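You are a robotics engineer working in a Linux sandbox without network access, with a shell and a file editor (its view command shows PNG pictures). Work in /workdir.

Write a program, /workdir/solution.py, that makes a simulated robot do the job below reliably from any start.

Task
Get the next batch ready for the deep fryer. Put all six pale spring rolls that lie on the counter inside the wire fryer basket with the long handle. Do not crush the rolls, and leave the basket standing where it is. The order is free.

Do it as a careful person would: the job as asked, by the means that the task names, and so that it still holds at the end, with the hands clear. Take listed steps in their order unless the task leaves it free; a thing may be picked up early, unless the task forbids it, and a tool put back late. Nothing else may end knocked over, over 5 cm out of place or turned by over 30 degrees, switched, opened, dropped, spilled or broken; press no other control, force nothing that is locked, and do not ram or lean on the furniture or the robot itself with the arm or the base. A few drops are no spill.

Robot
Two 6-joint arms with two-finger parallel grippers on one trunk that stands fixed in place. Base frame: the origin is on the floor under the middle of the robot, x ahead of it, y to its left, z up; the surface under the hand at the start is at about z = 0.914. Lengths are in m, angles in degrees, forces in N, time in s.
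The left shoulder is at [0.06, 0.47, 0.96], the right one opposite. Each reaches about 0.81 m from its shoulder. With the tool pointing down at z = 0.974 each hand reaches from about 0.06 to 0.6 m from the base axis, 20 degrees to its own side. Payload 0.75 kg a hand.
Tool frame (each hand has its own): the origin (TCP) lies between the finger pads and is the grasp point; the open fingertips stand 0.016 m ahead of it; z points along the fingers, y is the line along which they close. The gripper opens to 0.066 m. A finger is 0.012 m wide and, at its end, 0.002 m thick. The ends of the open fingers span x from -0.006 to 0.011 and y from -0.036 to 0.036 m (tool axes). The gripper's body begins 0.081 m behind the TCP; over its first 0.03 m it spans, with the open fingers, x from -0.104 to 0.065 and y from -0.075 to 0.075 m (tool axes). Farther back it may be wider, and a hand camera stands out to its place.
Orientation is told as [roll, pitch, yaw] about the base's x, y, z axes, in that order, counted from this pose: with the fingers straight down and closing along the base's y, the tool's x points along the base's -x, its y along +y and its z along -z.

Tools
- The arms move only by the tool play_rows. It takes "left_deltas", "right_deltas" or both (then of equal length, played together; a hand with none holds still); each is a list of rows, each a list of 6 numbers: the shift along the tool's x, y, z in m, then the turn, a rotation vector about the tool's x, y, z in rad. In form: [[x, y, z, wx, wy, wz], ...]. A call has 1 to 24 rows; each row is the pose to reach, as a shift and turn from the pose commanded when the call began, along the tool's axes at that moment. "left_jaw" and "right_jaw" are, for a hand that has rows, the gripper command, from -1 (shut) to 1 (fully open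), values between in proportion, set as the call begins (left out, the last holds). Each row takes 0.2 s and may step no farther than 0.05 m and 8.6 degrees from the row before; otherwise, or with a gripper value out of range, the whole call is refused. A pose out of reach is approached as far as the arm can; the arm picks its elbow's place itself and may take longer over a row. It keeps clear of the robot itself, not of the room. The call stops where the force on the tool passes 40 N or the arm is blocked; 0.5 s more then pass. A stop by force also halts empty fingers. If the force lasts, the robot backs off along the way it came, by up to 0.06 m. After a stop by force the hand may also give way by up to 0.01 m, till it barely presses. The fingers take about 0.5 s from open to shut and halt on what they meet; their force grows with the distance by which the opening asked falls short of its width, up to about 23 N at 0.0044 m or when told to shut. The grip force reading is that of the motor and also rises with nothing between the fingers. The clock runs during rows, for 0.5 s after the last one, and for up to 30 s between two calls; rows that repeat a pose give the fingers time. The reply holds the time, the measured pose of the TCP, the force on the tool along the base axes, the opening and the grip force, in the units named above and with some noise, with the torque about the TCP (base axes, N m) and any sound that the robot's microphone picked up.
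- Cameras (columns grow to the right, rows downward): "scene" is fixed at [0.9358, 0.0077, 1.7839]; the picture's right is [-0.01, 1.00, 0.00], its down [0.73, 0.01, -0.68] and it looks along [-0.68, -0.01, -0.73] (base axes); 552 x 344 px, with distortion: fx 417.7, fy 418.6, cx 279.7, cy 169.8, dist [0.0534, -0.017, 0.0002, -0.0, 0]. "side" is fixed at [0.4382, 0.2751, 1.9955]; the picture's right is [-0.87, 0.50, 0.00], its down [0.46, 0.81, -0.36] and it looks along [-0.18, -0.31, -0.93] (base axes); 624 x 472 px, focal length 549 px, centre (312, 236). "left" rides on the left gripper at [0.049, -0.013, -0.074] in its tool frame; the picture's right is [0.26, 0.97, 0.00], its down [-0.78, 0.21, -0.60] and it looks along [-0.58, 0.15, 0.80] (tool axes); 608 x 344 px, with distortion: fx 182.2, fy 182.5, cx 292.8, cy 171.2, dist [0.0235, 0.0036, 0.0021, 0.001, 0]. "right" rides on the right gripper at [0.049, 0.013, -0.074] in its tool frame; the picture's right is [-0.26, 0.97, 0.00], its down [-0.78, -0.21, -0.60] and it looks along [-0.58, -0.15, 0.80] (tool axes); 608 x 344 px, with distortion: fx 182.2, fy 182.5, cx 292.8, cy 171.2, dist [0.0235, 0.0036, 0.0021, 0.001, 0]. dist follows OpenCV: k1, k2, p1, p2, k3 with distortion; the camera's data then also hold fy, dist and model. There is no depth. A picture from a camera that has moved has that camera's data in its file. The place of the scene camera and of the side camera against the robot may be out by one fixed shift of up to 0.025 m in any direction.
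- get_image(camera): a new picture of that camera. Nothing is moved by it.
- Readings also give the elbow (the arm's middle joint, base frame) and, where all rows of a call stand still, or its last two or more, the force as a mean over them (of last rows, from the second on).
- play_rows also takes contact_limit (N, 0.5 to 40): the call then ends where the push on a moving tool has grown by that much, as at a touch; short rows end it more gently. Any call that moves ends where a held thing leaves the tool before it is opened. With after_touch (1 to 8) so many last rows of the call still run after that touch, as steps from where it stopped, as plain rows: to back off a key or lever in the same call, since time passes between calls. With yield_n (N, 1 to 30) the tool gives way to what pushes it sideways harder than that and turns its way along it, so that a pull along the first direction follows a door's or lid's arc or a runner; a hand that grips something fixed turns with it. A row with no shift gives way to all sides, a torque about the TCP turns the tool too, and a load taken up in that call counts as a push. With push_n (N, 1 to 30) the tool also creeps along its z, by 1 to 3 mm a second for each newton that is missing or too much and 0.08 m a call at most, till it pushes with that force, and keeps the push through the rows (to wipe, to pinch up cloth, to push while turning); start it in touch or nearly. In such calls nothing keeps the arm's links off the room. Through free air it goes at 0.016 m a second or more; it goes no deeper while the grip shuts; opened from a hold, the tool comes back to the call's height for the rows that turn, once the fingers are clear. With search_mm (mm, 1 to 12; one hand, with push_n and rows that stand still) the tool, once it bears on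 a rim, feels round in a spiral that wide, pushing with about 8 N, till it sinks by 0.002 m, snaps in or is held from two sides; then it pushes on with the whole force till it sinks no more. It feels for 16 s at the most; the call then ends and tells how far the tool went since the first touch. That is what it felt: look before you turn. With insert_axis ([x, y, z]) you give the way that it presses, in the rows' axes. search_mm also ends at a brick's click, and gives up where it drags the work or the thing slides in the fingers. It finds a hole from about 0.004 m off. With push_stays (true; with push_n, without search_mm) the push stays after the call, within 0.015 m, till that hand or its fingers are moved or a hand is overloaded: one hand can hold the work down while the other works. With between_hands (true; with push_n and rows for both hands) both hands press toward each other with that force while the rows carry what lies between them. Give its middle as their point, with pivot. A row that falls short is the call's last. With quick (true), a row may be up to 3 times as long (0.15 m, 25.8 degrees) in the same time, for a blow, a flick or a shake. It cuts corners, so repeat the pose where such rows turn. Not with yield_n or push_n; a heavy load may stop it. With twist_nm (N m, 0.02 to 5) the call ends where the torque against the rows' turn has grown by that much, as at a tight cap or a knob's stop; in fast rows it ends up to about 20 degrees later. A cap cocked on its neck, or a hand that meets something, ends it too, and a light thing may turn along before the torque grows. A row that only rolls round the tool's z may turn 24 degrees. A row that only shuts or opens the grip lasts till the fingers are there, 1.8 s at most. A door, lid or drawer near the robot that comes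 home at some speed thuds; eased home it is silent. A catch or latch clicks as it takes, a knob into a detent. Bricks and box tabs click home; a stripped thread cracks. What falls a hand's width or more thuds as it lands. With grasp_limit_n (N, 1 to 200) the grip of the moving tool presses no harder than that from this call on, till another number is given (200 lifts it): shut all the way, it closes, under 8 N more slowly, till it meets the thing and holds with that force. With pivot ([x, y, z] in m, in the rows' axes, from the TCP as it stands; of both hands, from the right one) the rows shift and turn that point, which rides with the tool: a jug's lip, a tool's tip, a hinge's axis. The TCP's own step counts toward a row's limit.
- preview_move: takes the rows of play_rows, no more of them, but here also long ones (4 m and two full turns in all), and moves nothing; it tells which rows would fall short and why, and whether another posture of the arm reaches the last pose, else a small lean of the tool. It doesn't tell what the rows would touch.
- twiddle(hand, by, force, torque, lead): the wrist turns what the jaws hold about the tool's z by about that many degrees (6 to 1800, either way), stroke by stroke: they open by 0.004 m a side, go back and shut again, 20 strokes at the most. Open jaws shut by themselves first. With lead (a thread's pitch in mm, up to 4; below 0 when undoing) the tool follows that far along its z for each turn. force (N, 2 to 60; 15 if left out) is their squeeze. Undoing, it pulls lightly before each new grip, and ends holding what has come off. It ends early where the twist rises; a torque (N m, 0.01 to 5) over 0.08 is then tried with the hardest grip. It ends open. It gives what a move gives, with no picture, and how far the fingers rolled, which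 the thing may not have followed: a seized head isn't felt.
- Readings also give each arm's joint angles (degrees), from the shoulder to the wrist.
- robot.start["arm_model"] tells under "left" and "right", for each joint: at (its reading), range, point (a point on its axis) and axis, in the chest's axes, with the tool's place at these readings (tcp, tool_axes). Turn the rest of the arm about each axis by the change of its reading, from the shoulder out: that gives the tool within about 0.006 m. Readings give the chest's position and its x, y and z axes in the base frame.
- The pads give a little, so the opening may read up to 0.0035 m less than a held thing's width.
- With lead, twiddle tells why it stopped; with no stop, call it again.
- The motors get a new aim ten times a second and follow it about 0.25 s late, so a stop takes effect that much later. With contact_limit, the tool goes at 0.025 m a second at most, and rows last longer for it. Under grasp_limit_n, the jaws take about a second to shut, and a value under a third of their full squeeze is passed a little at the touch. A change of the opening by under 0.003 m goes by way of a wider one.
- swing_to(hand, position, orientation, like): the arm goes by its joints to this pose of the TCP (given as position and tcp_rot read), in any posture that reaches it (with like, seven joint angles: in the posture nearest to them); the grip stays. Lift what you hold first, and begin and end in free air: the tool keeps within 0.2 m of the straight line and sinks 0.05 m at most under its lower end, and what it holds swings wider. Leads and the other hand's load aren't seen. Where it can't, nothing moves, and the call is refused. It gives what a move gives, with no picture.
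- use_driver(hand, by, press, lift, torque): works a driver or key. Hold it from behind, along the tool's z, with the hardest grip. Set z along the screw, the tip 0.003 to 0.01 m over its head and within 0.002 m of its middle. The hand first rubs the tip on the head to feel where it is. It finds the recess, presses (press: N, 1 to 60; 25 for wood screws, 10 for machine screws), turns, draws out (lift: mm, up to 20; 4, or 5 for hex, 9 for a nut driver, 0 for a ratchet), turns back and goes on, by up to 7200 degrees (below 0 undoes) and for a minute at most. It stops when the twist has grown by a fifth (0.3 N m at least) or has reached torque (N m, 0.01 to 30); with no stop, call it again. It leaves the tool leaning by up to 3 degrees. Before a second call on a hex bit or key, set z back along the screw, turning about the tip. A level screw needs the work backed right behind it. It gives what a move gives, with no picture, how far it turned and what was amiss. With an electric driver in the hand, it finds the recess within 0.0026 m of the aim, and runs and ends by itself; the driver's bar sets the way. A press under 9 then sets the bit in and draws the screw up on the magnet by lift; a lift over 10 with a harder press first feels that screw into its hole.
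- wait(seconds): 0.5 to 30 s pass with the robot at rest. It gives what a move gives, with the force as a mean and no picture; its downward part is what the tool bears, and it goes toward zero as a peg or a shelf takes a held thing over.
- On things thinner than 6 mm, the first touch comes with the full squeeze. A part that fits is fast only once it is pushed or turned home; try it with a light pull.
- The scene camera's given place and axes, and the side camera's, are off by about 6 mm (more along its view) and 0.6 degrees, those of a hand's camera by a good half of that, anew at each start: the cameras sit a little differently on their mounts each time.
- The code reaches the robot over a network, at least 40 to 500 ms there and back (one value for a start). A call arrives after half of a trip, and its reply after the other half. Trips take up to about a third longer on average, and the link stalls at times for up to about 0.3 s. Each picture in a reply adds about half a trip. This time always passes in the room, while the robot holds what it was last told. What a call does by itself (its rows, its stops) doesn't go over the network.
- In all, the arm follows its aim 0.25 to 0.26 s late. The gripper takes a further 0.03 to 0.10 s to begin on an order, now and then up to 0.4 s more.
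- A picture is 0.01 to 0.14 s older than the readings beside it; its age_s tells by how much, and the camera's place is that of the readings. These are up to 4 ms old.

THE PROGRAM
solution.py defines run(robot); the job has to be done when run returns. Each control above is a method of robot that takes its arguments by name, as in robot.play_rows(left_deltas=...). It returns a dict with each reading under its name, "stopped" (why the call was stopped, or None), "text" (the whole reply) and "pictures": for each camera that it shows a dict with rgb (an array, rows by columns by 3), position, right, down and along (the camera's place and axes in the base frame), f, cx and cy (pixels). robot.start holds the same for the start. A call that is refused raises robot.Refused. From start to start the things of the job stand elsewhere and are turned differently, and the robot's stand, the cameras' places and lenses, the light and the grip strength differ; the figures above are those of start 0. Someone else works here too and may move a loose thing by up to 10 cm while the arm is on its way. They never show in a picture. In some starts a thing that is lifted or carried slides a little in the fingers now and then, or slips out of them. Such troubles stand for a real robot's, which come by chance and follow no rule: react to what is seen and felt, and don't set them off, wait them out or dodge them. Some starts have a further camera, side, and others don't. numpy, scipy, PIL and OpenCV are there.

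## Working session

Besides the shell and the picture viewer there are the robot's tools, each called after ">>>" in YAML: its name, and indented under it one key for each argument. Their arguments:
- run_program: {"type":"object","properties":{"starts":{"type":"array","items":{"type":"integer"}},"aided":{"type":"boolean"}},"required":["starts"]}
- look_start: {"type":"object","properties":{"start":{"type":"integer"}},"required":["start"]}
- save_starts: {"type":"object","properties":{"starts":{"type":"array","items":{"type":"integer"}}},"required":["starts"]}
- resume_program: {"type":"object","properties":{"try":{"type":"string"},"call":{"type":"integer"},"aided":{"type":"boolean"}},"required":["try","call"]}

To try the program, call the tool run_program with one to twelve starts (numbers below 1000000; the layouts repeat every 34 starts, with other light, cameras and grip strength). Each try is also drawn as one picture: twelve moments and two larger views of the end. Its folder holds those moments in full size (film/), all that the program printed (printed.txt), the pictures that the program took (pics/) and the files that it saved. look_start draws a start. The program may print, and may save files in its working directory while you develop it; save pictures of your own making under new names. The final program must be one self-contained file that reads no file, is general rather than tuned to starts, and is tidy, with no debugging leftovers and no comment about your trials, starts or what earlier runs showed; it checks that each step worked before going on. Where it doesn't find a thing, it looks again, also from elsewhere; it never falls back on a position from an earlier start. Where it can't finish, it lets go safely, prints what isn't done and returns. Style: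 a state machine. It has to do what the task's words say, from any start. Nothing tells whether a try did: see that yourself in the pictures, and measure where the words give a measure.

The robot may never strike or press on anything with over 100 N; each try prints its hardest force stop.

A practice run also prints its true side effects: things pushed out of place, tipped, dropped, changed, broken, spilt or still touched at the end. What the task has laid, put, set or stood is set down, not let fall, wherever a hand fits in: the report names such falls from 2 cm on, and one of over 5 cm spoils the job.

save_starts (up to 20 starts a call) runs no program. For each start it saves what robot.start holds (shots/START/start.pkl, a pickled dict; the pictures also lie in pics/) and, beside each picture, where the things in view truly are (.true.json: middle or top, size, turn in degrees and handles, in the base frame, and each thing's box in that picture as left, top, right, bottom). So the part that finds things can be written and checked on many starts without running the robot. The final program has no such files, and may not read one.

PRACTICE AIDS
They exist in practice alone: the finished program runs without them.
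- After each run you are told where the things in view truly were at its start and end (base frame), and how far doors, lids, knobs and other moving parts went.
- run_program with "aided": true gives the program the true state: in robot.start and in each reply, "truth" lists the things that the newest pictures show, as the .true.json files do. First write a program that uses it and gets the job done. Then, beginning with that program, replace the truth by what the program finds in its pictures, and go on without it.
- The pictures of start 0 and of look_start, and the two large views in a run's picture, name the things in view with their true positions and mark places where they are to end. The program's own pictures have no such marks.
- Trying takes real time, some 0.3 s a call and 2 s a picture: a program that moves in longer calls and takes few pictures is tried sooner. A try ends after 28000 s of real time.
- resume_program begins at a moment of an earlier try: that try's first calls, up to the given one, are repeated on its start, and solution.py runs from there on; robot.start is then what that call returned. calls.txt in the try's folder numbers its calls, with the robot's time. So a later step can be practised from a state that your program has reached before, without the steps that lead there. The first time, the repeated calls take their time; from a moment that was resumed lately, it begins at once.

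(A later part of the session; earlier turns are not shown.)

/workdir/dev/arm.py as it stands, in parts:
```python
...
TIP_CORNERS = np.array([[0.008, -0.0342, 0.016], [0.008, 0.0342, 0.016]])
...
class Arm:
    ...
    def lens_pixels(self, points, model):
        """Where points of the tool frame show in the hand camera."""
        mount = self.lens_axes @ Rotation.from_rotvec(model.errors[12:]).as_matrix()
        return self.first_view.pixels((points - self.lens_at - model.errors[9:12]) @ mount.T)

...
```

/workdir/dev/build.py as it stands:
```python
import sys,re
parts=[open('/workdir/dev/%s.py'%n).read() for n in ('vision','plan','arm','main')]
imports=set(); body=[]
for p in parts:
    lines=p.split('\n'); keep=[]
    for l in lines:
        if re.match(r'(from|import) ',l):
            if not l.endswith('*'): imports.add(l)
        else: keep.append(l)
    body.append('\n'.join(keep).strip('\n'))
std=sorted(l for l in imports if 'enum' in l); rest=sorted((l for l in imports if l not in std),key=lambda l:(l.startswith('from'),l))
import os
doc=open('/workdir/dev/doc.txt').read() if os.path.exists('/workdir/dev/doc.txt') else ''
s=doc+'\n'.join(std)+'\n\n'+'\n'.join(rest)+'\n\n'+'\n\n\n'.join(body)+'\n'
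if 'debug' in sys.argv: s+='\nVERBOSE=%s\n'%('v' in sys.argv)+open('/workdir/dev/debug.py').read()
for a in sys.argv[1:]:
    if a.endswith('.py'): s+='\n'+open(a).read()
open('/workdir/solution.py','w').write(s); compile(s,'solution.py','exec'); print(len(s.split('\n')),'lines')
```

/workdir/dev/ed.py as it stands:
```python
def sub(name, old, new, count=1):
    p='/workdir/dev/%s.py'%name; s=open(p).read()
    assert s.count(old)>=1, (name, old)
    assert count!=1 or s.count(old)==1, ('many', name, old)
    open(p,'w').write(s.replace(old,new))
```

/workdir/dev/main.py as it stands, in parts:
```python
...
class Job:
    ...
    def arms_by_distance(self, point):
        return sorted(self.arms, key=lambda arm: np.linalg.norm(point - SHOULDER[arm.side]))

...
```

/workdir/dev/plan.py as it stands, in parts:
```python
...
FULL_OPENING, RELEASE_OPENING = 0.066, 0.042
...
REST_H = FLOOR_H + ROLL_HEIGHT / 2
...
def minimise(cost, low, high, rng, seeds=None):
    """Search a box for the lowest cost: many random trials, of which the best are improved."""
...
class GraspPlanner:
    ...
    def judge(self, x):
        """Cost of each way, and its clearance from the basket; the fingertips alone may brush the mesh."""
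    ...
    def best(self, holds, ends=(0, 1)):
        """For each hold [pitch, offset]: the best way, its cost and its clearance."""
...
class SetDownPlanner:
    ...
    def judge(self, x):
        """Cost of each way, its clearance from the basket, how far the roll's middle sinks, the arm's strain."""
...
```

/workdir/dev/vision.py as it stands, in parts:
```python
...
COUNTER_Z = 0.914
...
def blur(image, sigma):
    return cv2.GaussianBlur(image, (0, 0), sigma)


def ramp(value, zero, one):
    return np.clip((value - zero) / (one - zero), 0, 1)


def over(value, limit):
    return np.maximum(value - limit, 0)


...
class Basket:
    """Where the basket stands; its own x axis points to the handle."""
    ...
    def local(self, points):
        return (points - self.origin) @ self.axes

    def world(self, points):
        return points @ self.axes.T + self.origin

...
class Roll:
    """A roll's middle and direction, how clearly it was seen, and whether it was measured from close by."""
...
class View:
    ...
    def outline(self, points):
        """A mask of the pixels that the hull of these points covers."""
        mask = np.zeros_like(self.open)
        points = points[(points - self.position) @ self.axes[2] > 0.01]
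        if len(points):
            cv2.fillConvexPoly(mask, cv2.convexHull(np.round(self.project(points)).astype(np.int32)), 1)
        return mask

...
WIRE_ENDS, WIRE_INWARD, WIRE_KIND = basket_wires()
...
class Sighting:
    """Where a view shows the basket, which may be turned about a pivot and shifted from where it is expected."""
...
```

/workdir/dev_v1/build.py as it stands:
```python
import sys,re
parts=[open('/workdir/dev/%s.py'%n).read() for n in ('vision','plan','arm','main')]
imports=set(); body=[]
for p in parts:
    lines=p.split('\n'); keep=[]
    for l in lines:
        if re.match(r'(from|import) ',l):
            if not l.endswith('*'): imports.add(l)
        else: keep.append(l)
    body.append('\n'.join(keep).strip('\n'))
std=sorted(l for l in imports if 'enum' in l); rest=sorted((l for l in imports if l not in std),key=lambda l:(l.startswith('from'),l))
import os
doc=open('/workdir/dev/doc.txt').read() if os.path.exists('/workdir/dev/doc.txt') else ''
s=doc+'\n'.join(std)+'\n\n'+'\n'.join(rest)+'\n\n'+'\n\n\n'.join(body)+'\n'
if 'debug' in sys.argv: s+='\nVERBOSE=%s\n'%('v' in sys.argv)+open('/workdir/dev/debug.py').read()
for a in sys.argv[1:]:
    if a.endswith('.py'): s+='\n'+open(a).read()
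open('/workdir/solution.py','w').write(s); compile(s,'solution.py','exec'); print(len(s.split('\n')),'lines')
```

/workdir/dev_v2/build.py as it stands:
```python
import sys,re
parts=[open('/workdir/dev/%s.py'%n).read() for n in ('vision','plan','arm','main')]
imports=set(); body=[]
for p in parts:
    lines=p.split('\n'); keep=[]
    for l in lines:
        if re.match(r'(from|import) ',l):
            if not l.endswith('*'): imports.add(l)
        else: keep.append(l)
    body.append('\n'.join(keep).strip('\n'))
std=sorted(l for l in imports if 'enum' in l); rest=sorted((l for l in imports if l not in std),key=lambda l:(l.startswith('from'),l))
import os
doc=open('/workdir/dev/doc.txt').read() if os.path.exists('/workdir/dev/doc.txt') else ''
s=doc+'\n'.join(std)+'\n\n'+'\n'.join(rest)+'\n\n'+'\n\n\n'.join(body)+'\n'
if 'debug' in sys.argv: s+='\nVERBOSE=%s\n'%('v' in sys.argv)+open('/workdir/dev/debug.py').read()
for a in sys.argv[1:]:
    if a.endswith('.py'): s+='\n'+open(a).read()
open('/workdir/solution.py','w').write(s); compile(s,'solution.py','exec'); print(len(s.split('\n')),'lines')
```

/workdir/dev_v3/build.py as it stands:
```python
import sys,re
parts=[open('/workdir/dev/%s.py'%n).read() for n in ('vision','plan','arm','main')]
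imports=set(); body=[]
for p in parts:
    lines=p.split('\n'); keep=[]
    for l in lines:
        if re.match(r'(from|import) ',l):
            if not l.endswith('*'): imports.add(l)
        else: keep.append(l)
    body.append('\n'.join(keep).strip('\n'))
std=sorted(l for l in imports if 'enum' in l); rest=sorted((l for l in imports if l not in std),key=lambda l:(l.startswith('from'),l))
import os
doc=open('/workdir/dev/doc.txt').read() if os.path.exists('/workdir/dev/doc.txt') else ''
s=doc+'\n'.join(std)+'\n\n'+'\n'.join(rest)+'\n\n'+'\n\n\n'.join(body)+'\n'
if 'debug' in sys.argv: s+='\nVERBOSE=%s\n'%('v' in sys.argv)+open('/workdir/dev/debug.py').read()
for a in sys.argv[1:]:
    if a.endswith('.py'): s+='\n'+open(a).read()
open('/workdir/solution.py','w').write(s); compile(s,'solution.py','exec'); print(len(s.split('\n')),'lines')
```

```bash
cd /workdir; cp -r dev dev_v4; python3 - <<'E'
import sys; sys.path.insert(0,'dev')
from ed import sub
sub('t_sim',"out.append('%s %.0f(%.0f g%.0f f%.0f)'%(p.arm.side[0],p.cost*1e3,c,g,f))","out.append('%s %.0f(g%.0f f%.0f h%.0f)'%(p.arm.side[0],p.cost*1e3,g,f,(j.laid[-1].centre[2]-COUNTER_Z-REST_H)*1e3))")
E
(OMP_NUM_THREADS=1 timeout 560 python3 dev/t_sim.py 0 2 4 6 8 10 12 14 15 16 > /tmp/a.txt &  OMP_NUM_THREADS=1 timeout 560 python3 dev/t_sim.py 19 20 21 22 23 25 27 29 31 33 > /tmp/b.txt; wait); cat /tmp/a.txt /tmp/b.txt
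```

```text
0 l 12(g18 f9 h9) | l 13(g18 f5 h5) | l 18(g20 f8 h26) | r 28(g14 f11 h11) | r 22(g18 f6 h24) | r 53(g17 f14 h36) 16s
2 l 22(g17 f13 h13) | l 38(g12 f7 h27) | l 71(g12 f10 h33) | r 18(g18 f5 h5) | r 28(g18 f11 h36) | r 38(g12 f14 h14) 21s
4 l 25(g18 f12 h12) | l 50(g12 f13 h25) | l 38(g12 f13 h34) | r 23(g13 f13 h13) | r 47(g12 f18 h38) | r 52(g12 f11 h37) 16s
6 r 16(g19 f12 h12) | r 29(g18 f13 h23) | r 34(g12 f9 h9) | l 43(g14 f9 h29) | l 51(g17 f13 h31) | l 52(g17 f26 h26) 18s
8 r 14(g18 f11 h11) | r 24(g18 f9 h9) | r 53(g19 f13 h31) | l 18(g18 f6 h6) | l 21(g18 f6 h25) | l 41(g19 f8 h34) 19s
10 r 13(g19 f10 h10) | r 14(g18 f8 h8) | r 44(g18 f12 h30) | l 28(g17 f9 h9) | l 21(g18 f5 h24) | l 40(g18 f8 h26) 15s
12 r 12(g18 f9 h9) | l 15(g18 f7 h7) | r 18(g21 f9 h26) | l 38(g14 f6 h17) | l 27(g17 f11 h38) | r 72(g17 f13 h38) 17s
14 r 10(g18 f8 h8) | l 11(g18 f3 h3) | r 18(g18 f7 h7) | r 18(g22 f6 h25) | l 22(g19 f6 h24) | l 42(g18 f11 h31) 14s
15 l 27(g16 f13 h13) | l 57(g16 f20 h30) | r 45(g14 f11 h33) | r 45(g13 f11 h32) | l 97(g12 f20 h44) | r 76(g12 f16 h38) 34s
16 l 22(g17 f13 h13) | l 35(g12 f16 h27) | l 92(g12 f16 h38) | r 43(g15 f13 h34) | r 46(g18 f5 h31) | r 106(g12 f16 h38) 22s
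19 r 17(g18 f13 h13) | l 43(g12 f13 h13) | l 28(g15 f11 h22) | l 61(g12 f15 h36) | r 82(g12 f15 h42) | r 102(g10 f17 h42) 29s
20 r 10(g18 f6 h6) | r 12(g18 f4 h4) | l 46(g18 f10 h28) | l 30(g16 f12 h12) | l 22(g18 f5 h25) | r 37(g13 f18 h18) 15s
21 r 19(g18 f10 h10) | r 21(g16 f10 h10) | r 53(g18 f13 h32) | l 19(g18 f6 h6) | l 20(g19 f7 h26) | l 41(g18 f9 h28) 17s
22 r 9(g18 f5 h5) | r 15(g19 f5 h5) | r 20(g26 f6 h25) | l 25(g14 f8 h8) | l 13(g14 f11 h11) | l 16(g18 f7 h27) 14s
23 r 17(g18 f13 h13) | r 33(g18 f14 h26) | r 83(g13 f13 h13) | l 39(g18 f6 h29) | l 57(g20 f19 h38) | l 50(g14 f13 h33) 22s
25 r 70(g18 f7 h7) | l-relay 79 [430.  95.] | r 35(g18 f10 h10) | l-relay 54 [430.  95.] | r 44(g18 f9 h31) | r 22(g16 f7 h7) | r 20(g19 f5 h25) | r 32(g18 f12 h35) 41s
27 l 15(g18 f10 h10) | l 21(g15 f6 h6) | l 20(g22 f5 h25) | r 20(g18 f7 h7) | r 25(g18 f6 h25) | r 27(g19 f14 h25) 14s
29 l 14(g18 f12 h12) | l 12(g18 f5 h5) | l 17(g20 f5 h24) | r 21(g16 f10 h10) | r 20(g21 f5 h24) | r 66(g18 f14 h35) 15s
31 l 17(g18 f13 h13) | l 47(g11 f12 h21) | l 37(g12 f8 h26) | r 28(g12 f17 h17) | r 40(g18 f16 h37) | r 68(g18 f7 h43) 17s
33 r-relay 67 [ 415. -100.] | l 36(g18 f13 h13) | r 99(g12 f36 h36) | l 53(g18 f10 h10) | l 24(g18 f6 h27) | l 35(g20 f12 h38) | l 52(g18 f14 h37) 27s
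```

```bash
cd /workdir; python3 - <<'E'
import sys; sys.path.insert(0,'dev')
from ed import sub
sub('plan',"        cost += 4 * over(centre[:, 2], COUNTER_Z + REST_H + 0.038)\n","        cost += 4 * over(centre[:, 2], COUNTER_Z + REST_H + 0.035) + 6 * over(centre[:, 2], COUNTER_Z + REST_H + 0.043)\n")
sub('plan',"np.linspace(-0.024, 0.024, 7)","np.linspace(-0.032, 0.032, 9)")
sub('plan',"walled[..., 3] = False","walled[..., 4] = False")
E
(OMP_NUM_THREADS=1 timeout 560 python3 dev/t_sim.py 0 2 4 6 8 10 12 14 15 16 > /tmp/a.txt &  OMP_NUM_THREADS=1 timeout 560 python3 dev/t_sim.py 19 20 21 22 23 25 27 29 31 33 > /tmp/b.txt; wait); cat /tmp/a.txt /tmp/b.txt
```

```text
0 l 11(g18 f10 h10) | l 12(g18 f7 h7) | l 20(g19 f5 h25) | r 23(g18 f9 h9) | r 27(g18 f6 h27) | r 36(g19 f5 h35) 13s
2 l 29(g15 f13 h13) | l 47(g12 f14 h14) | l 67(g14 f14 h24) | r 26(g18 f13 h33) | r 42(g18 f6 h28) | r 34(g17 f7 h29) 17s
4 l 21(g18 f11 h11) | l 37(g15 f16 h26) | l 52(g12 f12 h31) | r 52(g12 f8 h33) | r 79(g12 f12 h37) | r 80(g12 f12 h37) 21s
6 r 17(g18 f12 h12) | r 37(g15 f17 h27) | r 44(g14 f11 h31) | l 34(g12 f11 h11) | l 46(g18 f12 h34) | l 47(g17 f10 h35) 13s
8 r 16(g18 f11 h11) | r 25(g17 f12 h12) | r 64(g14 f8 h29) | l 16(g18 f5 h5) | l 23(g18 f6 h26) | l 46(g19 f13 h33) 15s
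10 r 13(g18 f10 h10) | r 15(g18 f8 h8) | r 47(g21 f13 h34) | l 31(g18 f12 h12) | l 24(g23 f6 h25) | l 39(g18 f7 h25) 12s
12 r 12(g18 f9 h9) | l 14(g18 f5 h5) | r 22(g18 f14 h25) | l 44(g15 f11 h29) | l 36(g18 f6 h31) | r 84(g12 f14 h35) 14s
14 r 10(g18 f5 h5) | l 14(g18 f5 h5) | r 20(g14 f12 h12) | r 18(g18 f7 h26) | l 22(g19 f7 h25) | l 40(g18 f7 h24) 11s
15 l 27(g16 f13 h13) | l 66(g10 f16 h26) | l 42(g12 f13 h30) | r 42(g12 f22 h22) | r 26(g21 f15 h35) | r 47(g15 f12 h32) 16s
16 l 29(g15 f13 h13) | l 35(g14 f16 h26) | l 95(g12 f16 h34) | r 30(g16 f10 h10) | r 41(g12 f11 h22) | r 64(g17 f12 h35) 21s
19 r 23(g16 f14 h14) | l 51(g12 f19 h28) | l 39(g12 f12 h12) | l 45(g12 f13 h25) | r 66(g18 f26 h26) | r 156(g18 f18 h48) 25s
20 r 10(g18 f5 h5) | r 14(g18 f4 h4) | l 43(g14 f12 h12) | l 23(g18 f6 h25) | l 36(g18 f11 h31) | r 36(g14 f13 h13) 12s
21 r 14(g18 f11 h11) | r 16(g18 f11 h11) | r 56(g18 f13 h33) | l 15(g19 f4 h4) | l 23(g23 f6 h26) | l 41(g18 f7 h28) 15s
22 r 9(g18 f5 h5) | r 13(g19 f3 h3) | r 21(g19 f6 h24) | l 29(g16 f13 h13) | l 18(g12 f13 h13) | l 24(g18 f5 h23) 13s
23 r 19(g19 f13 h13) | r 30(g12 f15 h15) | r 67(g12 f11 h31) | l 39(g15 f13 h22) | l 59(g21 f13 h37) | l 39(g14 f5 h25) 20s
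25 r 70(g19 f8 h8) | l-relay 79 [430.  95.] | r 36(g18 f13 h13) | l-relay 54 [430.  95.] | r 45(g18 f9 h32) | r 16(g19 f5 h5) | r 30(g18 f13 h32) | r 37(g19 f13 h22) 36s
27 l 15(g18 f12 h12) | l 40(g12 f10 h19) | l 26(g18 f9 h24) | r 25(g21 f6 h20) | r 33(g15 f20 h20) | r 42(g12 f15 h15) 13s
29 l 13(g18 f10 h10) | l 14(g18 f5 h5) | l 21(g28 f5 h24) | r 23(g14 f8 h8) | r 25(g17 f10 h21) | r 71(g18 f9 h35) 18s
31 l 21(g18 f12 h12) | l 40(g12 f17 h17) | l 28(g18 f13 h31) | r 33(g12 f15 h15) | r 48(g14 f13 h36) | r 62(g12 f13 h34) 19s
33 r-relay 67 [ 415. -100.] | l 34(g18 f10 h10) | l 44(g18 f12 h21) | r-relay 70 [ 415. -100.] | l 43(g18 f6 h6) | l 22(g20 f6 h26) | l 40(g13 f15 h15) | l 23(g18 f6 h24) 41s
```

```bash
cd /workdir; for f in vision plan arm main; do awk -v f=$f 'length>120 {print f":"NR": "length": "$0}' dev/$f.py; done; which flake8 pyflakes pycodestyle; python3 -c "import pyflakes" 2>&1
```

```text
vision:147: 123:         self.pastry = (ramp(self.yellow + 0.13 * np.clip(self.light, -0.5, 0.3), 0.02, 0.07) * ramp(self.light, -1.0, -0.6)
vision:174: 121:         return self.outline(basket.world(np.linspace(*WIRE_ENDS[WIRE_KIND < 3].swapaxes(0, 1), 4).reshape(-1, 3) * 1.03))
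vision:263: 122:     """The parameters for which the basket lies best on the wires and the grip in a view, and how much of them that finds.
vision:343: 122:     ahead, turned = (Sighting(view, Basket(*best.origin[:2], best.heading + half), best.origin, [0.5, 0.5, 2], 0.012, rng)
plan:137: 124:     Pastry that none of them accounts for is a further roll, up to the most there can be, or else one that has rolled there.
plan:212: 128:         cost += 0.004 * (twist / 20) ** 2 + 0.002 * (pitch / 40) ** 2 + 0.0003 * over(pitch, 35) + 0.003 * (offset / 0.028) ** 2
plan:291: 124:         return minimise(lambda x: self.judge(x)[0] + hold_cost(x[:, 6:]), self.LOW + [grasps.PITCHES[0], grasps.OFFSETS[0]],
arm:270: 124:         tips = [(arm.lens_pixels(TIP_CORNERS, model) - seen).ravel() * 2 for arm, model, seen in zip(arms, models, corners)]
main:122: 125:         self.laid = [Roll(new.world(old.local(roll.centre)), roll.heading + new.heading - old.heading) for roll in self.laid]
main:169: 124:         """The best plan for a roll: straight into the basket, or by way of the counter and the arm that is nearer to it."""
main:415: 122:             arm = self.arm if self.arm and (self.arm.held or not attempt) else self.arms_by_distance(self.guess.origin)[0]
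Traceback (most recent call last):
  File "<string>", line 1, in <module>
    import pyflakes
ModuleNotFoundError: No module named 'pyflakes'which: no flake8 in (/usr/local/sbin:/usr/local/bin:/usr/sbin:/usr/bin:/sbin:/bin)
which: no pyflakes in (/usr/local/sbin:/usr/local/bin:/usr/sbin:/usr/bin:/sbin:/bin)
which: no pycodestyle in (/usr/local/sbin:/usr/local/bin:/usr/sbin:/usr/bin:/sbin:/bin)
```

```bash
cd /workdir; python3 - <<'E'
import sys; sys.path.insert(0,'dev')
from ed import sub
sub('vision','''        self.pastry = (ramp(self.yellow + 0.13 * np.clip(self.light, -0.5, 0.3), 0.02, 0.07) * ramp(self.light, -1.0, -0.6)
                       * ramp(blur(self.yellow, 1.2), 0.52, 0.42) * ramp(red - 0.48 * self.yellow, 0.07, 0.03))
''','''        self.pastry = (ramp(self.yellow + 0.13 * np.clip(self.light, -0.5, 0.3), 0.02, 0.07)
                       * ramp(self.light, -1.0, -0.6) * ramp(blur(self.yellow, 1.2), 0.52, 0.42)
                       * ramp(red - 0.48 * self.yellow, 0.07, 0.03))
''')
sub('vision','''        return self.outline(basket.world(np.linspace(*WIRE_ENDS[WIRE_KIND < 3].swapaxes(0, 1), 4).reshape(-1, 3) * 1.03))
''','''        frame = np.linspace(*WIRE_ENDS[WIRE_KIND < 3].swapaxes(0, 1), 4).reshape(-1, 3)
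        return self.outline(basket.world(frame * 1.03))
''')
sub('vision','"""The parameters for which the basket lies best on the wires and the grip in a view, and how much of them that finds.','"""The parameters that lay the basket best on the wires and the grip in a view, and how much of them that finds.')
sub('vision','''    ahead, turned = (Sighting(view, Basket(*best.origin[:2], best.heading + half), best.origin, [0.5, 0.5, 2], 0.012, rng)
                     for half in (0, 180))
''','''    ahead, turned = (Sighting(view, guess, best.origin, [0.5, 0.5, 2], 0.012, rng)
                     for guess in (best, Basket(*best.origin[:2], best.heading + 180)))
''')
sub('plan',"    Pastry that none of them accounts for is a further roll, up to the most there can be, or else one that has rolled there.","    Pastry that none of them accounts for is a further roll, up to the most there can be, or one that has rolled there.")
sub('plan','''        cost += 0.004 * (twist / 20) ** 2 + 0.002 * (pitch / 40) ** 2 + 0.0003 * over(pitch, 35) + 0.003 * (offset / 0.028) ** 2
        cost += 0.15 * (FULL_OPENING - opening) + 2 * over(np.abs(shift) + 0.02 - opening / 2, 0)
''','''        cost += 0.004 * (twist / 20) ** 2 + 0.002 * (pitch / 40) ** 2 + 0.0003 * over(pitch, 35)
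        cost += 0.003 * (offset / 0.028) ** 2
        cost += 0.15 * (FULL_OPENING - opening) + 2 * over(np.abs(shift) + 0.02 - opening / 2, 0)
''')
sub('plan','''        return minimise(lambda x: self.judge(x)[0] + hold_cost(x[:, 6:]), self.LOW + [grasps.PITCHES[0], grasps.OFFSETS[0]],
                        self.HIGH + [grasps.PITCHES[-1], grasps.OFFSETS[-1]], rng)
''','''        low, high = ([grasps.PITCHES[k], grasps.OFFSETS[k]] for k in (0, -1))
        return minimise(lambda x: self.judge(x)[0] + hold_cost(x[:, 6:]), self.LOW + low, self.HIGH + high, rng)
''')
sub('arm','''        tips = [(arm.lens_pixels(TIP_CORNERS, model) - seen).ravel() * 2 for arm, model, seen in zip(arms, models, corners)]
''','''        tips = [(arm.lens_pixels(TIP_CORNERS, model) - seen).ravel() * 2
                for arm, model, seen in zip(arms, models, corners)]
''')
sub('main','''        self.laid = [Roll(new.world(old.local(roll.centre)), roll.heading + new.heading - old.heading) for roll in self.laid]
''','''        self.laid = [Roll(new.world(old.local(roll.centre)), roll.heading + new.heading - old.heading)
                     for roll in self.laid]
''')
sub('main','"""The best plan for a roll: straight into the basket, or by way of the counter and the arm that is nearer to it."""','"""The best plan for a roll: straight into the basket, or by way of the counter and the other arm."""')
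sub('main','''            arm = self.arm if self.arm and (self.arm.held or not attempt) else self.arms_by_distance(self.guess.origin)[0]
''','''            stays = self.arm and (self.arm.held or not attempt)
            arm = self.arm if stays else self.arms_by_distance(self.guess.origin)[0]
''')
sub('arm',"        self.match = still, -cost\n","")
sub('debug',"'slid %.1f match %.2f>%.2f w %.4f' % (out * 1e3, *h.match, h.arm.width)","'slid %.1f w %.4f' % (out * 1e3, h.arm.width)")
E
cat > dev/doc.txt <<'E'
"""Put the six spring rolls from the counter into the fryer basket.

The job is a state machine (class Job):

    FIND_BASKET -> CALIBRATE -> CHOOSE -> APPROACH -> GRASP -> CARRY -> SET_DOWN -> INSPECT -> CHOOSE -> ...
    CHOOSE -> SEARCH -> FINISH   when no roll is left in sight
    GRASP -> LAY_ASIDE           when only the other arm reaches the basket well
    any state -> RECOVER         when a move is stopped or a roll slips out

The basket's wire frame serves as the target by which the cameras and the arms are calibrated.
Lengths are in metres and angles in degrees.
"""

E
python3 dev/build.py debug
```

```text
1638 lines
```

>>> run_program:
  starts: [117,152,189,229,271,276,329,371,386,410]

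```text
start 117: the program ran to its end; ended at 425 s after 202 calls; force stops 0; side effects: none; picture: runs/019_start117/film.png
truly, at the start (base frame, m): spring roll middle [0.521, -0.347, 0.926], turned -76.0 degrees; fryer basket top [0.52, -0.044, 0.918], turned 94.0 degrees; spring roll middle [0.56, -0.21, 0.925], turned -123.0 degrees; spring roll middle [0.417, -0.309, 0.926], turned 108.0 degrees; spring roll middle [0.602, 0.152, 0.926], turned -25.0 degrees; spring roll middle [0.573, 0.223, 0.926], turned 178.0 degrees; spring roll middle [0.431, 0.159, 0.927], turned -115.0 degrees; tea towel middle [0.499, 0.41, 0.917], its own corners [[0.404, 0.272, 0.915], [0.41, 0.271, 0.917], [0.41, 0.281, 0.918], [0.407, 0.283, 0.919]], 26% lying open; trivet middle [0.54, 0.72, 0.923], turned -90.0 degrees
truly, at the end (base frame, m): spring roll middle [0.49, -0.066, 0.943], turned -120.0 degrees; fryer basket top [0.52, -0.044, 0.918], turned 94.0 degrees; spring roll middle [0.594, -0.023, 0.952], turned -87.0 degrees; spring roll middle [0.605, -0.018, 0.93], turned 107.0 degrees; spring roll middle [0.518, -0.061, 0.931], turned -76.0 degrees; spring roll middle [0.573, -0.041, 0.93], turned 101.0 degrees; spring roll middle [0.541, -0.042, 0.933], turned 103.0 degrees; tea towel middle [0.499, 0.41, 0.917], its own corners [[0.404, 0.272, 0.915], [0.41, 0.271, 0.917], [0.41, 0.281, 0.918], [0.407, 0.283, 0.919]], 26% lying open; trivet middle [0.54, 0.72, 0.923], turned -90.0 degrees
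truly, parts that move: kitchen scale tare button slides from 0 (shut) to 2 (open) mm: -0 at the start, -0 to -0 on the way, -0 at the end; left cupboard door turns from 0 (shut) to 108 (open) degrees: 0 at the start, 0 to 0 on the way, 0 at the end; right cupboard door turns from 0 (shut) to 108 (open) degrees: 0 at the start, 0 to 0 on the way, 0 at the end
Done: 6 rolls are in the basket.

start 152: the program ran to its end; ended at 385 s after 199 calls; force stops 0; side effects: none; picture: runs/019_start152/film.png
truly, at the start (base frame, m): spring roll middle [0.508, -0.188, 0.926], turned -10.0 degrees; fryer basket top [0.49, -0.05, 0.918], turned 90.0 degrees; spring roll middle [0.466, -0.394, 0.925], turned -57.0 degrees; spring roll middle [0.357, -0.309, 0.926], turned -49.0 degrees; spring roll middle [0.494, 0.172, 0.926], turned -167.0 degrees; spring roll middle [0.532, 0.076, 0.926], turned -3.0 degrees; spring roll middle [0.362, 0.133, 0.927], turned -169.0 degrees; tea towel middle [0.449, 0.36, 0.917], its own corners [[0.354, 0.222, 0.915], [0.36, 0.221, 0.917], [0.36, 0.231, 0.918], [0.357, 0.233, 0.919]], 26% lying open; trivet middle [0.49, 0.67, 0.923], turned -90.0 degrees; raw chicken nugget middle [0.65, -0.52, 0.933], turned -89.0 degrees
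truly, at the end (base frame, m): spring roll middle [0.463, -0.005, 0.931], turned -174.0 degrees; fryer basket top [0.49, -0.05, 0.918], turned 90.0 degrees; spring roll middle [0.554, -0.047, 0.932], turned -91.0 degrees; spring roll middle [0.572, -0.069, 0.953], turned -96.0 degrees; spring roll middle [0.526, -0.056, 0.93], turned 89.0 degrees; spring roll middle [0.585, -0.063, 0.93], turned 90.0 degrees; spring roll middle [0.497, -0.065, 0.931], turned 89.0 degrees; tea towel middle [0.449, 0.36, 0.917], its own corners [[0.354, 0.222, 0.915], [0.36, 0.221, 0.917], [0.36, 0.231, 0.918], [0.357, 0.233, 0.919]], 26% lying open; trivet middle [0.49, 0.67, 0.923], turned -90.0 degrees; raw chicken nugget middle [0.65, -0.52, 0.933], turned -89.0 degrees
truly, parts that move: kitchen scale tare button slides from 0 (shut) to 2 (open) mm: -0 at the start, -0 to -0 on the way, -0 at the end; left cupboard door turns from 0 (shut) to 108 (open) degrees: 0 at the start, 0 to 0 on the way, 0 at the end; right cupboard door turns from 0 (shut) to 108 (open) degrees: 0 at the start, 0 to 0 on the way, 0 at the end
Done: 6 rolls are in the basket.

start 189: the program ran to its end; ended at 368 s after 198 calls; force stops 0; side effects: none; picture: runs/019_start189/film.png
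truly, at the start (base frame, m): spring roll middle [0.693, -0.142, 0.926], turned 39.0 degrees; fryer basket top [0.54, 0.0, 0.918], turned 90.0 degrees; spring roll middle [0.529, -0.327, 0.925], turned 176.0 degrees; spring roll middle [0.431, -0.159, 0.926], turned -22.0 degrees; spring roll middle [0.623, 0.2, 0.926], turned 16.0 degrees; spring roll middle [0.543, 0.199, 0.926], turned 88.0 degrees; spring roll middle [0.409, 0.204, 0.927], turned -45.0 degrees; tea towel middle [0.499, 0.41, 0.917], its own corners [[0.404, 0.272, 0.915], [0.41, 0.271, 0.917], [0.41, 0.281, 0.918], [0.407, 0.283, 0.919]], 26% lying open; trivet middle [0.54, 0.72, 0.923], turned -90.0 degrees
truly, at the end (base frame, m): spring roll middle [0.613, 0.0, 0.941], turned 47.0 degrees; fryer basket top [0.54, 0.0, 0.918], turned 90.0 degrees; spring roll middle [0.582, 0.009, 0.93], turned -96.0 degrees; spring roll middle [0.549, 0.054, 0.943], turned 153.0 degrees; spring roll middle [0.56, -0.064, 0.931], turned -12.0 degrees; spring roll middle [0.639, -0.012, 0.95], turned 90.0 degrees; spring roll middle [0.553, -0.011, 0.942], turned -79.0 degrees; tea towel middle [0.499, 0.41, 0.917], its own corners [[0.404, 0.272, 0.915], [0.41, 0.271, 0.917], [0.41, 0.281, 0.918], [0.407, 0.283, 0.919]], 26% lying open; trivet middle [0.54, 0.72, 0.923], turned -90.0 degrees
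truly, parts that move: kitchen scale tare button slides from 0 (shut) to 2 (open) mm: -0 at the start, -0 to -0 on the way, -0 at the end; right cupboard door turns from 0 (shut) to 108 (open) degrees: 0 at the start, 0 to 0 on the way, 0 at the end; left cupboard door turns from 0 (shut) to 108 (open) degrees: 0 at the start, 0 to 0 on the way, 0 at the end
Done: 6 rolls are in the basket.

start 229: the program ran to its end; ended at 478 s after 243 calls; force stops 0; side effects: none; picture: runs/019_start229/film.png
truly, at the start (base frame, m): spring roll middle [0.576, -0.416, 0.926], turned -51.0 degrees; fryer basket top [0.495, -0.108, 0.918], turned 96.0 degrees; spring roll middle [0.52, -0.28, 0.925], turned -90.0 degrees; spring roll middle [0.421, -0.337, 0.926], turned -137.0 degrees; spring roll middle [0.66, 0.126, 0.926], turned 6.0 degrees; spring roll middle [0.534, 0.102, 0.926], turned 114.0 degrees; spring roll middle [0.411, 0.141, 0.927], turned 112.0 degrees; tea towel middle [0.499, 0.36, 0.917], its own corners [[0.404, 0.222, 0.915], [0.41, 0.221, 0.917], [0.41, 0.231, 0.918], [0.407, 0.233, 0.919]], 26% lying open; trivet middle [0.54, 0.67, 0.923], turned -90.0 degrees
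truly, at the end (base frame, m): spring roll middle [0.529, -0.092, 0.947], turned 72.0 degrees; fryer basket top [0.495, -0.108, 0.918], turned 96.0 degrees; spring roll middle [0.474, -0.119, 0.945], turned -98.0 degrees; spring roll middle [0.45, -0.106, 0.93], turned -88.0 degrees; spring roll middle [0.567, -0.112, 0.949], turned -41.0 degrees; spring roll middle [0.507, -0.088, 0.93], turned 73.0 degrees; spring roll middle [0.553, -0.085, 0.931], turned 70.0 degrees; tea towel middle [0.499, 0.36, 0.917], its own corners [[0.404, 0.222, 0.915], [0.41, 0.221, 0.917], [0.41, 0.231, 0.918], [0.407, 0.233, 0.919]], 26% lying open; trivet middle [0.54, 0.67, 0.923], turned -90.0 degrees
truly, parts that move: kitchen scale tare button slides from 0 (shut) to 2 (open) mm: -0 at the start, -0 to -0 on the way, -0 at the end; left cupboard door turns from 0 (shut) to 108 (open) degrees: 0 at the start, 0 to 0 on the way, 0 at the end
Done: 6 rolls are in the basket.

start 271: the program ran to its end; ended at 518 s after 241 calls; force stops 0; side effects: none; picture: runs/019_start271/film.png
truly, at the start (base frame, m): spring roll middle [0.53, -0.27, 0.926], turned 76.0 degrees; fryer basket top [0.49, 0.1, 0.918], turned 90.0 degrees; spring roll middle [0.525, -0.081, 0.925], turned -172.0 degrees; spring roll middle [0.397, -0.161, 0.926], turned -58.0 degrees; spring roll middle [0.661, 0.29, 0.926], turned 175.0 degrees; spring roll middle [0.511, 0.245, 0.926], turned -31.0 degrees; spring roll middle [0.407, 0.254, 0.927], turned 81.0 degrees; tea towel middle [0.449, 0.51, 0.917], its own corners [[0.354, 0.372, 0.915], [0.36, 0.371, 0.917], [0.36, 0.381, 0.918], [0.357, 0.383, 0.919]], 26% lying open; kitchen scale tare button middle [0.619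, 0.375, 0.933], slid to -0.0 (shut 0.0, open 0.002); raw chicken nugget middle [0.65, -0.37, 0.933], turned -89.0 degrees
truly, at the end (base frame, m): spring roll middle [0.543, 0.117, 0.93], turned 49.0 degrees; fryer basket top [0.49, 0.1, 0.918], turned 90.0 degrees; spring roll middle [0.484, 0.091, 0.929], turned -93.0 degrees; spring roll middle [0.573, 0.083, 0.941], turned -73.0 degrees; spring roll middle [0.508, 0.066, 0.942], turned 98.0 degrees; spring roll middle [0.543, 0.084, 0.948], turned -80.0 degrees; spring roll middle [0.437, 0.092, 0.931], turned 91.0 degrees; tea towel middle [0.449, 0.51, 0.917], its own corners [[0.354, 0.372, 0.915], [0.36, 0.371, 0.917], [0.36, 0.381, 0.918], [0.357, 0.383, 0.919]], 26% lying open; kitchen scale tare button middle [0.619, 0.375, 0.933], slid to -0.0 (shut 0.0, open 0.002); raw chicken nugget middle [0.65, -0.37, 0.933], turned -89.0 degrees
truly, parts that move: kitchen scale tare button slides from 0 (shut) to 2 (open) mm: -0 at the start, -0 to -0 on the way, -0 at the end; right cupboard door turns from 0 (shut) to 108 (open) degrees: 0 at the start, 0 to 0 on the way, 0 at the end; left cupboard door turns from 0 (shut) to 108 (open) degrees: 0 at the start, 0 to 0 on the way, 0 at the end
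Done: 6 rolls are in the basket.

start 276: the program ran to its end; ended at 414 s after 207 calls; force stops 0; side effects: none; picture: runs/019_start276/film.png
truly, at the start (base frame, m): spring roll middle [0.617, -0.2, 0.926], turned 3.0 degrees; fryer basket top [0.525, -0.003, 0.918], turned 101.0 degrees; spring roll middle [0.42, -0.256, 0.925], turned -8.0 degrees; spring roll middle [0.525, -0.221, 0.926], turned 86.0 degrees; spring roll middle [0.531, 0.21, 0.926], turned -90.0 degrees; spring roll middle [0.48, 0.219, 0.926], turned -96.0 degrees; spring roll middle [0.397, 0.225, 0.927], turned 46.0 degrees; tea towel middle [0.449, 0.41, 0.917], its own corners [[0.354, 0.272, 0.915], [0.36, 0.271, 0.917], [0.36, 0.281, 0.918], [0.357, 0.283, 0.919]], 26% lying open; trivet middle [0.49, 0.72, 0.923], turned -90.0 degrees; raw chicken nugget middle [0.65, -0.47, 0.933], turned -89.0 degrees; kitchen scale tare button middle [0.619, 0.275, 0.933], slid to -0.0 (shut 0.0, open 0.002)
truly, at the end (base frame, m): spring roll middle [0.521, -0.039, 0.943], turned 27.0 degrees; fryer basket top [0.525, -0.003, 0.918], turned 101.0 degrees; spring roll middle [0.522, 0.024, 0.946], turned 153.0 degrees; spring roll middle [0.501, -0.003, 0.953], turned 37.0 degrees; spring roll middle [0.579, 0.003, 0.932], turned -79.0 degrees; spring roll middle [0.553, -0.011, 0.93], turned -78.0 degrees; spring roll middle [0.608, 0.002, 0.931], turned 101.0 degrees; tea towel middle [0.449, 0.41, 0.917], its own corners [[0.354, 0.272, 0.915], [0.36, 0.271, 0.917], [0.36, 0.281, 0.918], [0.357, 0.283, 0.919]], 26% lying open; trivet middle [0.49, 0.72, 0.923], turned -90.0 degrees; raw chicken nugget middle [0.65, -0.47, 0.933], turned -89.0 degrees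; kitchen scale tare button middle [0.619, 0.275, 0.933], slid to -0.0 (shut 0.0, open 0.002)
truly, parts that move: kitchen scale tare button slides from 0 (shut) to 2 (open) mm: -0 at the start, -0 to -0 on the way, -0 at the end; left cupboard door turns from 0 (shut) to 108 (open) degrees: 0 at the start, 0 to 0 on the way, 0 at the end
Done: 6 rolls are in the basket.

start 329: the program ran to its end; ended at 449 s after 196 calls; force stops 0; side effects: none; picture: runs/019_start329/film.png
truly, at the start (base frame, m): spring roll middle [0.585, -0.224, 0.926], turned 80.0 degrees; fryer basket top [0.491, 0.015, 0.918], turned 87.0 degrees; spring roll middle [0.559, -0.127, 0.925], turned 170.0 degrees; spring roll middle [0.441, -0.226, 0.926], turned -80.0 degrees; spring roll middle [0.611, 0.191, 0.926], turned 158.0 degrees; spring roll middle [0.513, 0.231, 0.926], turned 98.0 degrees; spring roll middle [0.434, 0.192, 0.927], turned -111.0 degrees; tea towel middle [0.499, 0.46, 0.917], its own corners [[0.404, 0.322, 0.915], [0.41, 0.321, 0.917], [0.41, 0.331, 0.918], [0.407, 0.333, 0.919]], 26% lying open; trivet middle [0.54, 0.77, 0.923], turned -90.0 degrees
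truly, at the end (base frame, m): spring roll middle [0.537, 0.027, 0.93], turned 84.0 degrees; fryer basket top [0.491, 0.015, 0.918], turned 88.0 degrees; spring roll middle [0.5, 0.04, 0.929], turned 95.0 degrees; spring roll middle [0.565, 0.016, 0.93], turned -97.0 degrees; spring roll middle [0.557, -0.001, 0.954], turned 101.0 degrees; spring roll middle [0.475, -0.031, 0.93], turned 180.0 degrees; spring roll middle [0.482, 0.035, 0.948], turned 150.0 degrees; tea towel middle [0.499, 0.46, 0.917], its own corners [[0.404, 0.322, 0.915], [0.41, 0.321, 0.917], [0.41, 0.331, 0.918], [0.407, 0.333, 0.919]], 26% lying open
truly, parts that move: kitchen scale tare button slides from 0 (shut) to 2 (open) mm: -0 at the start, -0 to -0 on the way, -0 at the end; right cupboard door turns from 0 (shut) to 108 (open) degrees: 0 at the start, 0 to 0 on the way, 0 at the end; left cupboard door turns from 0 (shut) to 108 (open) degrees: 0 at the start, 0 to 0 on the way, 0 at the end
Done: 6 rolls are in the basket.

start 371: the program ran to its end; ended at 528 s after 236 calls; force stops 0; side effects: none; picture: runs/019_start371/film.png
truly, at the start (base frame, m): spring roll middle [0.522, -0.212, 0.926], turned -121.0 degrees; fryer basket top [0.535, -0.014, 0.918], turned 82.0 degrees; spring roll middle [0.44, -0.345, 0.925], turned 146.0 degrees; spring roll middle [0.379, -0.246, 0.926], turned 7.0 degrees; spring roll middle [0.54, 0.192, 0.926], turned -103.0 degrees; spring roll middle [0.452, 0.169, 0.926], turned -52.0 degrees; spring roll middle [0.349, 0.175, 0.927], turned -83.0 degrees; tea towel middle [0.449, 0.41, 0.917], its own corners [[0.354, 0.272, 0.915], [0.36, 0.271, 0.917], [0.36, 0.281, 0.918], [0.357, 0.283, 0.919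]], 26% lying open; trivet middle [0.49, 0.72, 0.923], turned -90.0 degrees; raw chicken nugget middle [0.65, -0.47, 0.933], turned -89.0 degrees; kitchen scale tare button middle [0.619, 0.275, 0.933], slid to -0.0 (shut 0.0, open 0.002)
truly, at the end (base frame, m): spring roll middle [0.495, -0.004, 0.946], turned 58.0 degrees; fryer basket top [0.535, -0.014, 0.918], turned 82.0 degrees; spring roll middle [0.58, -0.002, 0.939], turned 87.0 degrees; spring roll middle [0.533, 0.029, 0.944], turned -13.0 degrees; spring roll middle [0.553, -0.029, 0.93], turned -85.0 degrees; spring roll middle [0.524, -0.045, 0.944], turned -151.0 degrees; spring roll middle [0.601, -0.033, 0.931], turned 77.0 degrees; tea towel middle [0.449, 0.41, 0.917], its own corners [[0.354, 0.272, 0.915], [0.36, 0.271, 0.917], [0.36, 0.281, 0.918], [0.357, 0.283, 0.919]], 26% lying open; trivet middle [0.49, 0.72, 0.923], turned -90.0 degrees; raw chicken nugget middle [0.65, -0.47, 0.933], turned -89.0 degrees; kitchen scale tare button middle [0.619, 0.275, 0.933], slid to -0.0 (shut 0.0, open 0.002)
truly, parts that move: kitchen scale tare button slides from 0 (shut) to 2 (open) mm: -0 at the start, -0 to -0 on the way, -0 at the end; left cupboard door turns from 0 (shut) to 108 (open) degrees: 0 at the start, 0 to 0 on the way, 0 at the end
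Done: 6 rolls are in the basket.

start 386: the program ran to its end; ended at 406 s after 206 calls; force stops 0; side effects: none; picture: runs/019_start386/film.png
truly, at the start (base frame, m): spring roll middle [0.472, -0.363, 0.926], turned 140.0 degrees; fryer basket top [0.44, 0.0, 0.918], turned 90.0 degrees; spring roll middle [0.508, -0.141, 0.925], turned 166.0 degrees; spring roll middle [0.341, -0.239, 0.926], turned 67.0 degrees; spring roll middle [0.581, 0.198, 0.926], turned 21.0 degrees; spring roll middle [0.444, 0.187, 0.926], turned -12.0 degrees; spring roll middle [0.33, 0.209, 0.927], turned -1.0 degrees; tea towel middle [0.399, 0.41, 0.917], its own corners [[0.304, 0.272, 0.915], [0.31, 0.271, 0.917], [0.31, 0.281, 0.918], [0.307, 0.283, 0.919]], 26% lying open; trivet middle [0.44, 0.72, 0.923], turned -90.0 degrees; raw chicken nugget middle [0.6, -0.47, 0.933], turned -89.0 degrees; kitchen scale tare button middle [0.569, 0.275, 0.933], slid to -0.0 (shut 0.0, open 0.002); raw chicken nugget middle [0.642, -0.436, 0.933], turned 94.0 degrees; raw chicken nugget middle [0.642, -0.504, 0.933], turned -93.0 degrees; dinner plate middle [0.665, -0.47, 0.926], turned -90.0 degrees; kitchen scale middle [0.655, 0.33, 0.923], turned -90.0 degrees
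truly, at the end (base frame, m): spring roll middle [0.487, -0.003, 0.931], turned -78.0 degrees; fryer basket top [0.44, 0.0, 0.918], turned 90.0 degrees; spring roll middle [0.382, 0.019, 0.929], turned 67.0 degrees; spring roll middle [0.463, -0.008, 0.96], turned -77.0 degrees; spring roll middle [0.437, -0.016, 0.93], turned -76.0 degrees; spring roll middle [0.464, -0.009, 0.934], turned -78.0 degrees; spring roll middle [0.52, -0.007, 0.931], turned -81.0 degrees; tea towel middle [0.399, 0.41, 0.917], its own corners [[0.304, 0.272, 0.915], [0.31, 0.271, 0.917], [0.31, 0.281, 0.918], [0.307, 0.283, 0.919]], 26% lying open; trivet middle [0.44, 0.72, 0.923], turned -90.0 degrees; raw chicken nugget middle [0.6, -0.47, 0.933], turned -89.0 degrees; kitchen scale tare button middle [0.569, 0.275, 0.933], slid to -0.0 (shut 0.0, open 0.002); raw chicken nugget middle [0.642, -0.436, 0.933], turned 94.0 degrees; raw chicken nugget middle [0.642, -0.504, 0.933], turned -93.0 degrees; dinner plate middle [0.665, -0.47, 0.926], turned -90.0 degrees
truly, parts that move: kitchen scale tare button slides from 0 (shut) to 2 (open) mm: -0 at the start, -0 to -0 on the way, -0 at the end; left cupboard door turns from 0 (shut) to 108 (open) degrees: 0 at the start, 0 to 0 on the way, 0 at the end
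Done: 6 rolls are in the basket.

start 410: the program ran to its end; ended at 417 s after 202 calls; force stops 0; side effects: none; picture: runs/019_start410/film.png
truly, at the start (base frame, m): spring roll middle [0.473, -0.267, 0.926], turned -71.0 degrees; fryer basket top [0.49, -0.05, 0.918], turned 90.0 degrees; spring roll middle [0.442, -0.413, 0.925], turned 12.0 degrees; spring roll middle [0.369, -0.248, 0.926], turned 167.0 degrees; spring roll middle [0.588, 0.132, 0.926], turned -54.0 degrees; spring roll middle [0.407, 0.07, 0.926], turned -177.0 degrees; spring roll middle [0.453, 0.147, 0.927], turned 11.0 degrees; tea towel middle [0.449, 0.36, 0.917], its own corners [[0.354, 0.222, 0.915], [0.36, 0.221, 0.917], [0.36, 0.231, 0.918], [0.357, 0.233, 0.919]], 26% lying open; trivet middle [0.49, 0.67, 0.923], turned -90.0 degrees; raw chicken nugget middle [0.65, -0.52, 0.933], turned -89.0 degrees
truly, at the end (base frame, m): spring roll middle [0.433, -0.021, 0.944], turned 5.0 degrees; fryer basket top [0.49, -0.05, 0.918], turned 90.0 degrees; spring roll middle [0.459, -0.041, 0.929], turned 90.0 degrees; spring roll middle [0.486, -0.036, 0.933], turned 90.0 degrees; spring roll middle [0.512, -0.063, 0.93], turned -89.0 degrees; spring roll middle [0.531, -0.047, 0.953], turned -81.0 degrees; spring roll middle [0.542, -0.057, 0.931], turned -89.0 degrees; tea towel middle [0.449, 0.36, 0.917], its own corners [[0.354, 0.222, 0.915], [0.36, 0.221, 0.917], [0.36, 0.231, 0.918], [0.357, 0.233, 0.919]], 26% lying open; trivet middle [0.49, 0.67, 0.923], turned -90.0 degrees; raw chicken nugget middle [0.65, -0.52, 0.933], turned -89.0 degrees
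truly, parts that move: kitchen scale tare button slides from 0 (shut) to 2 (open) mm: -0 at the start, -0 to -0 on the way, -0 at the end; left cupboard door turns from 0 (shut) to 108 (open) degrees: 0 at the start, 0 to 0 on the way, 0 at the end; right cupboard door turns from 0 (shut) to 108 (open) degrees: 0 at the start, 0 to 0 on the way, 0 at the end
Done: 6 rolls are in the basket.
```

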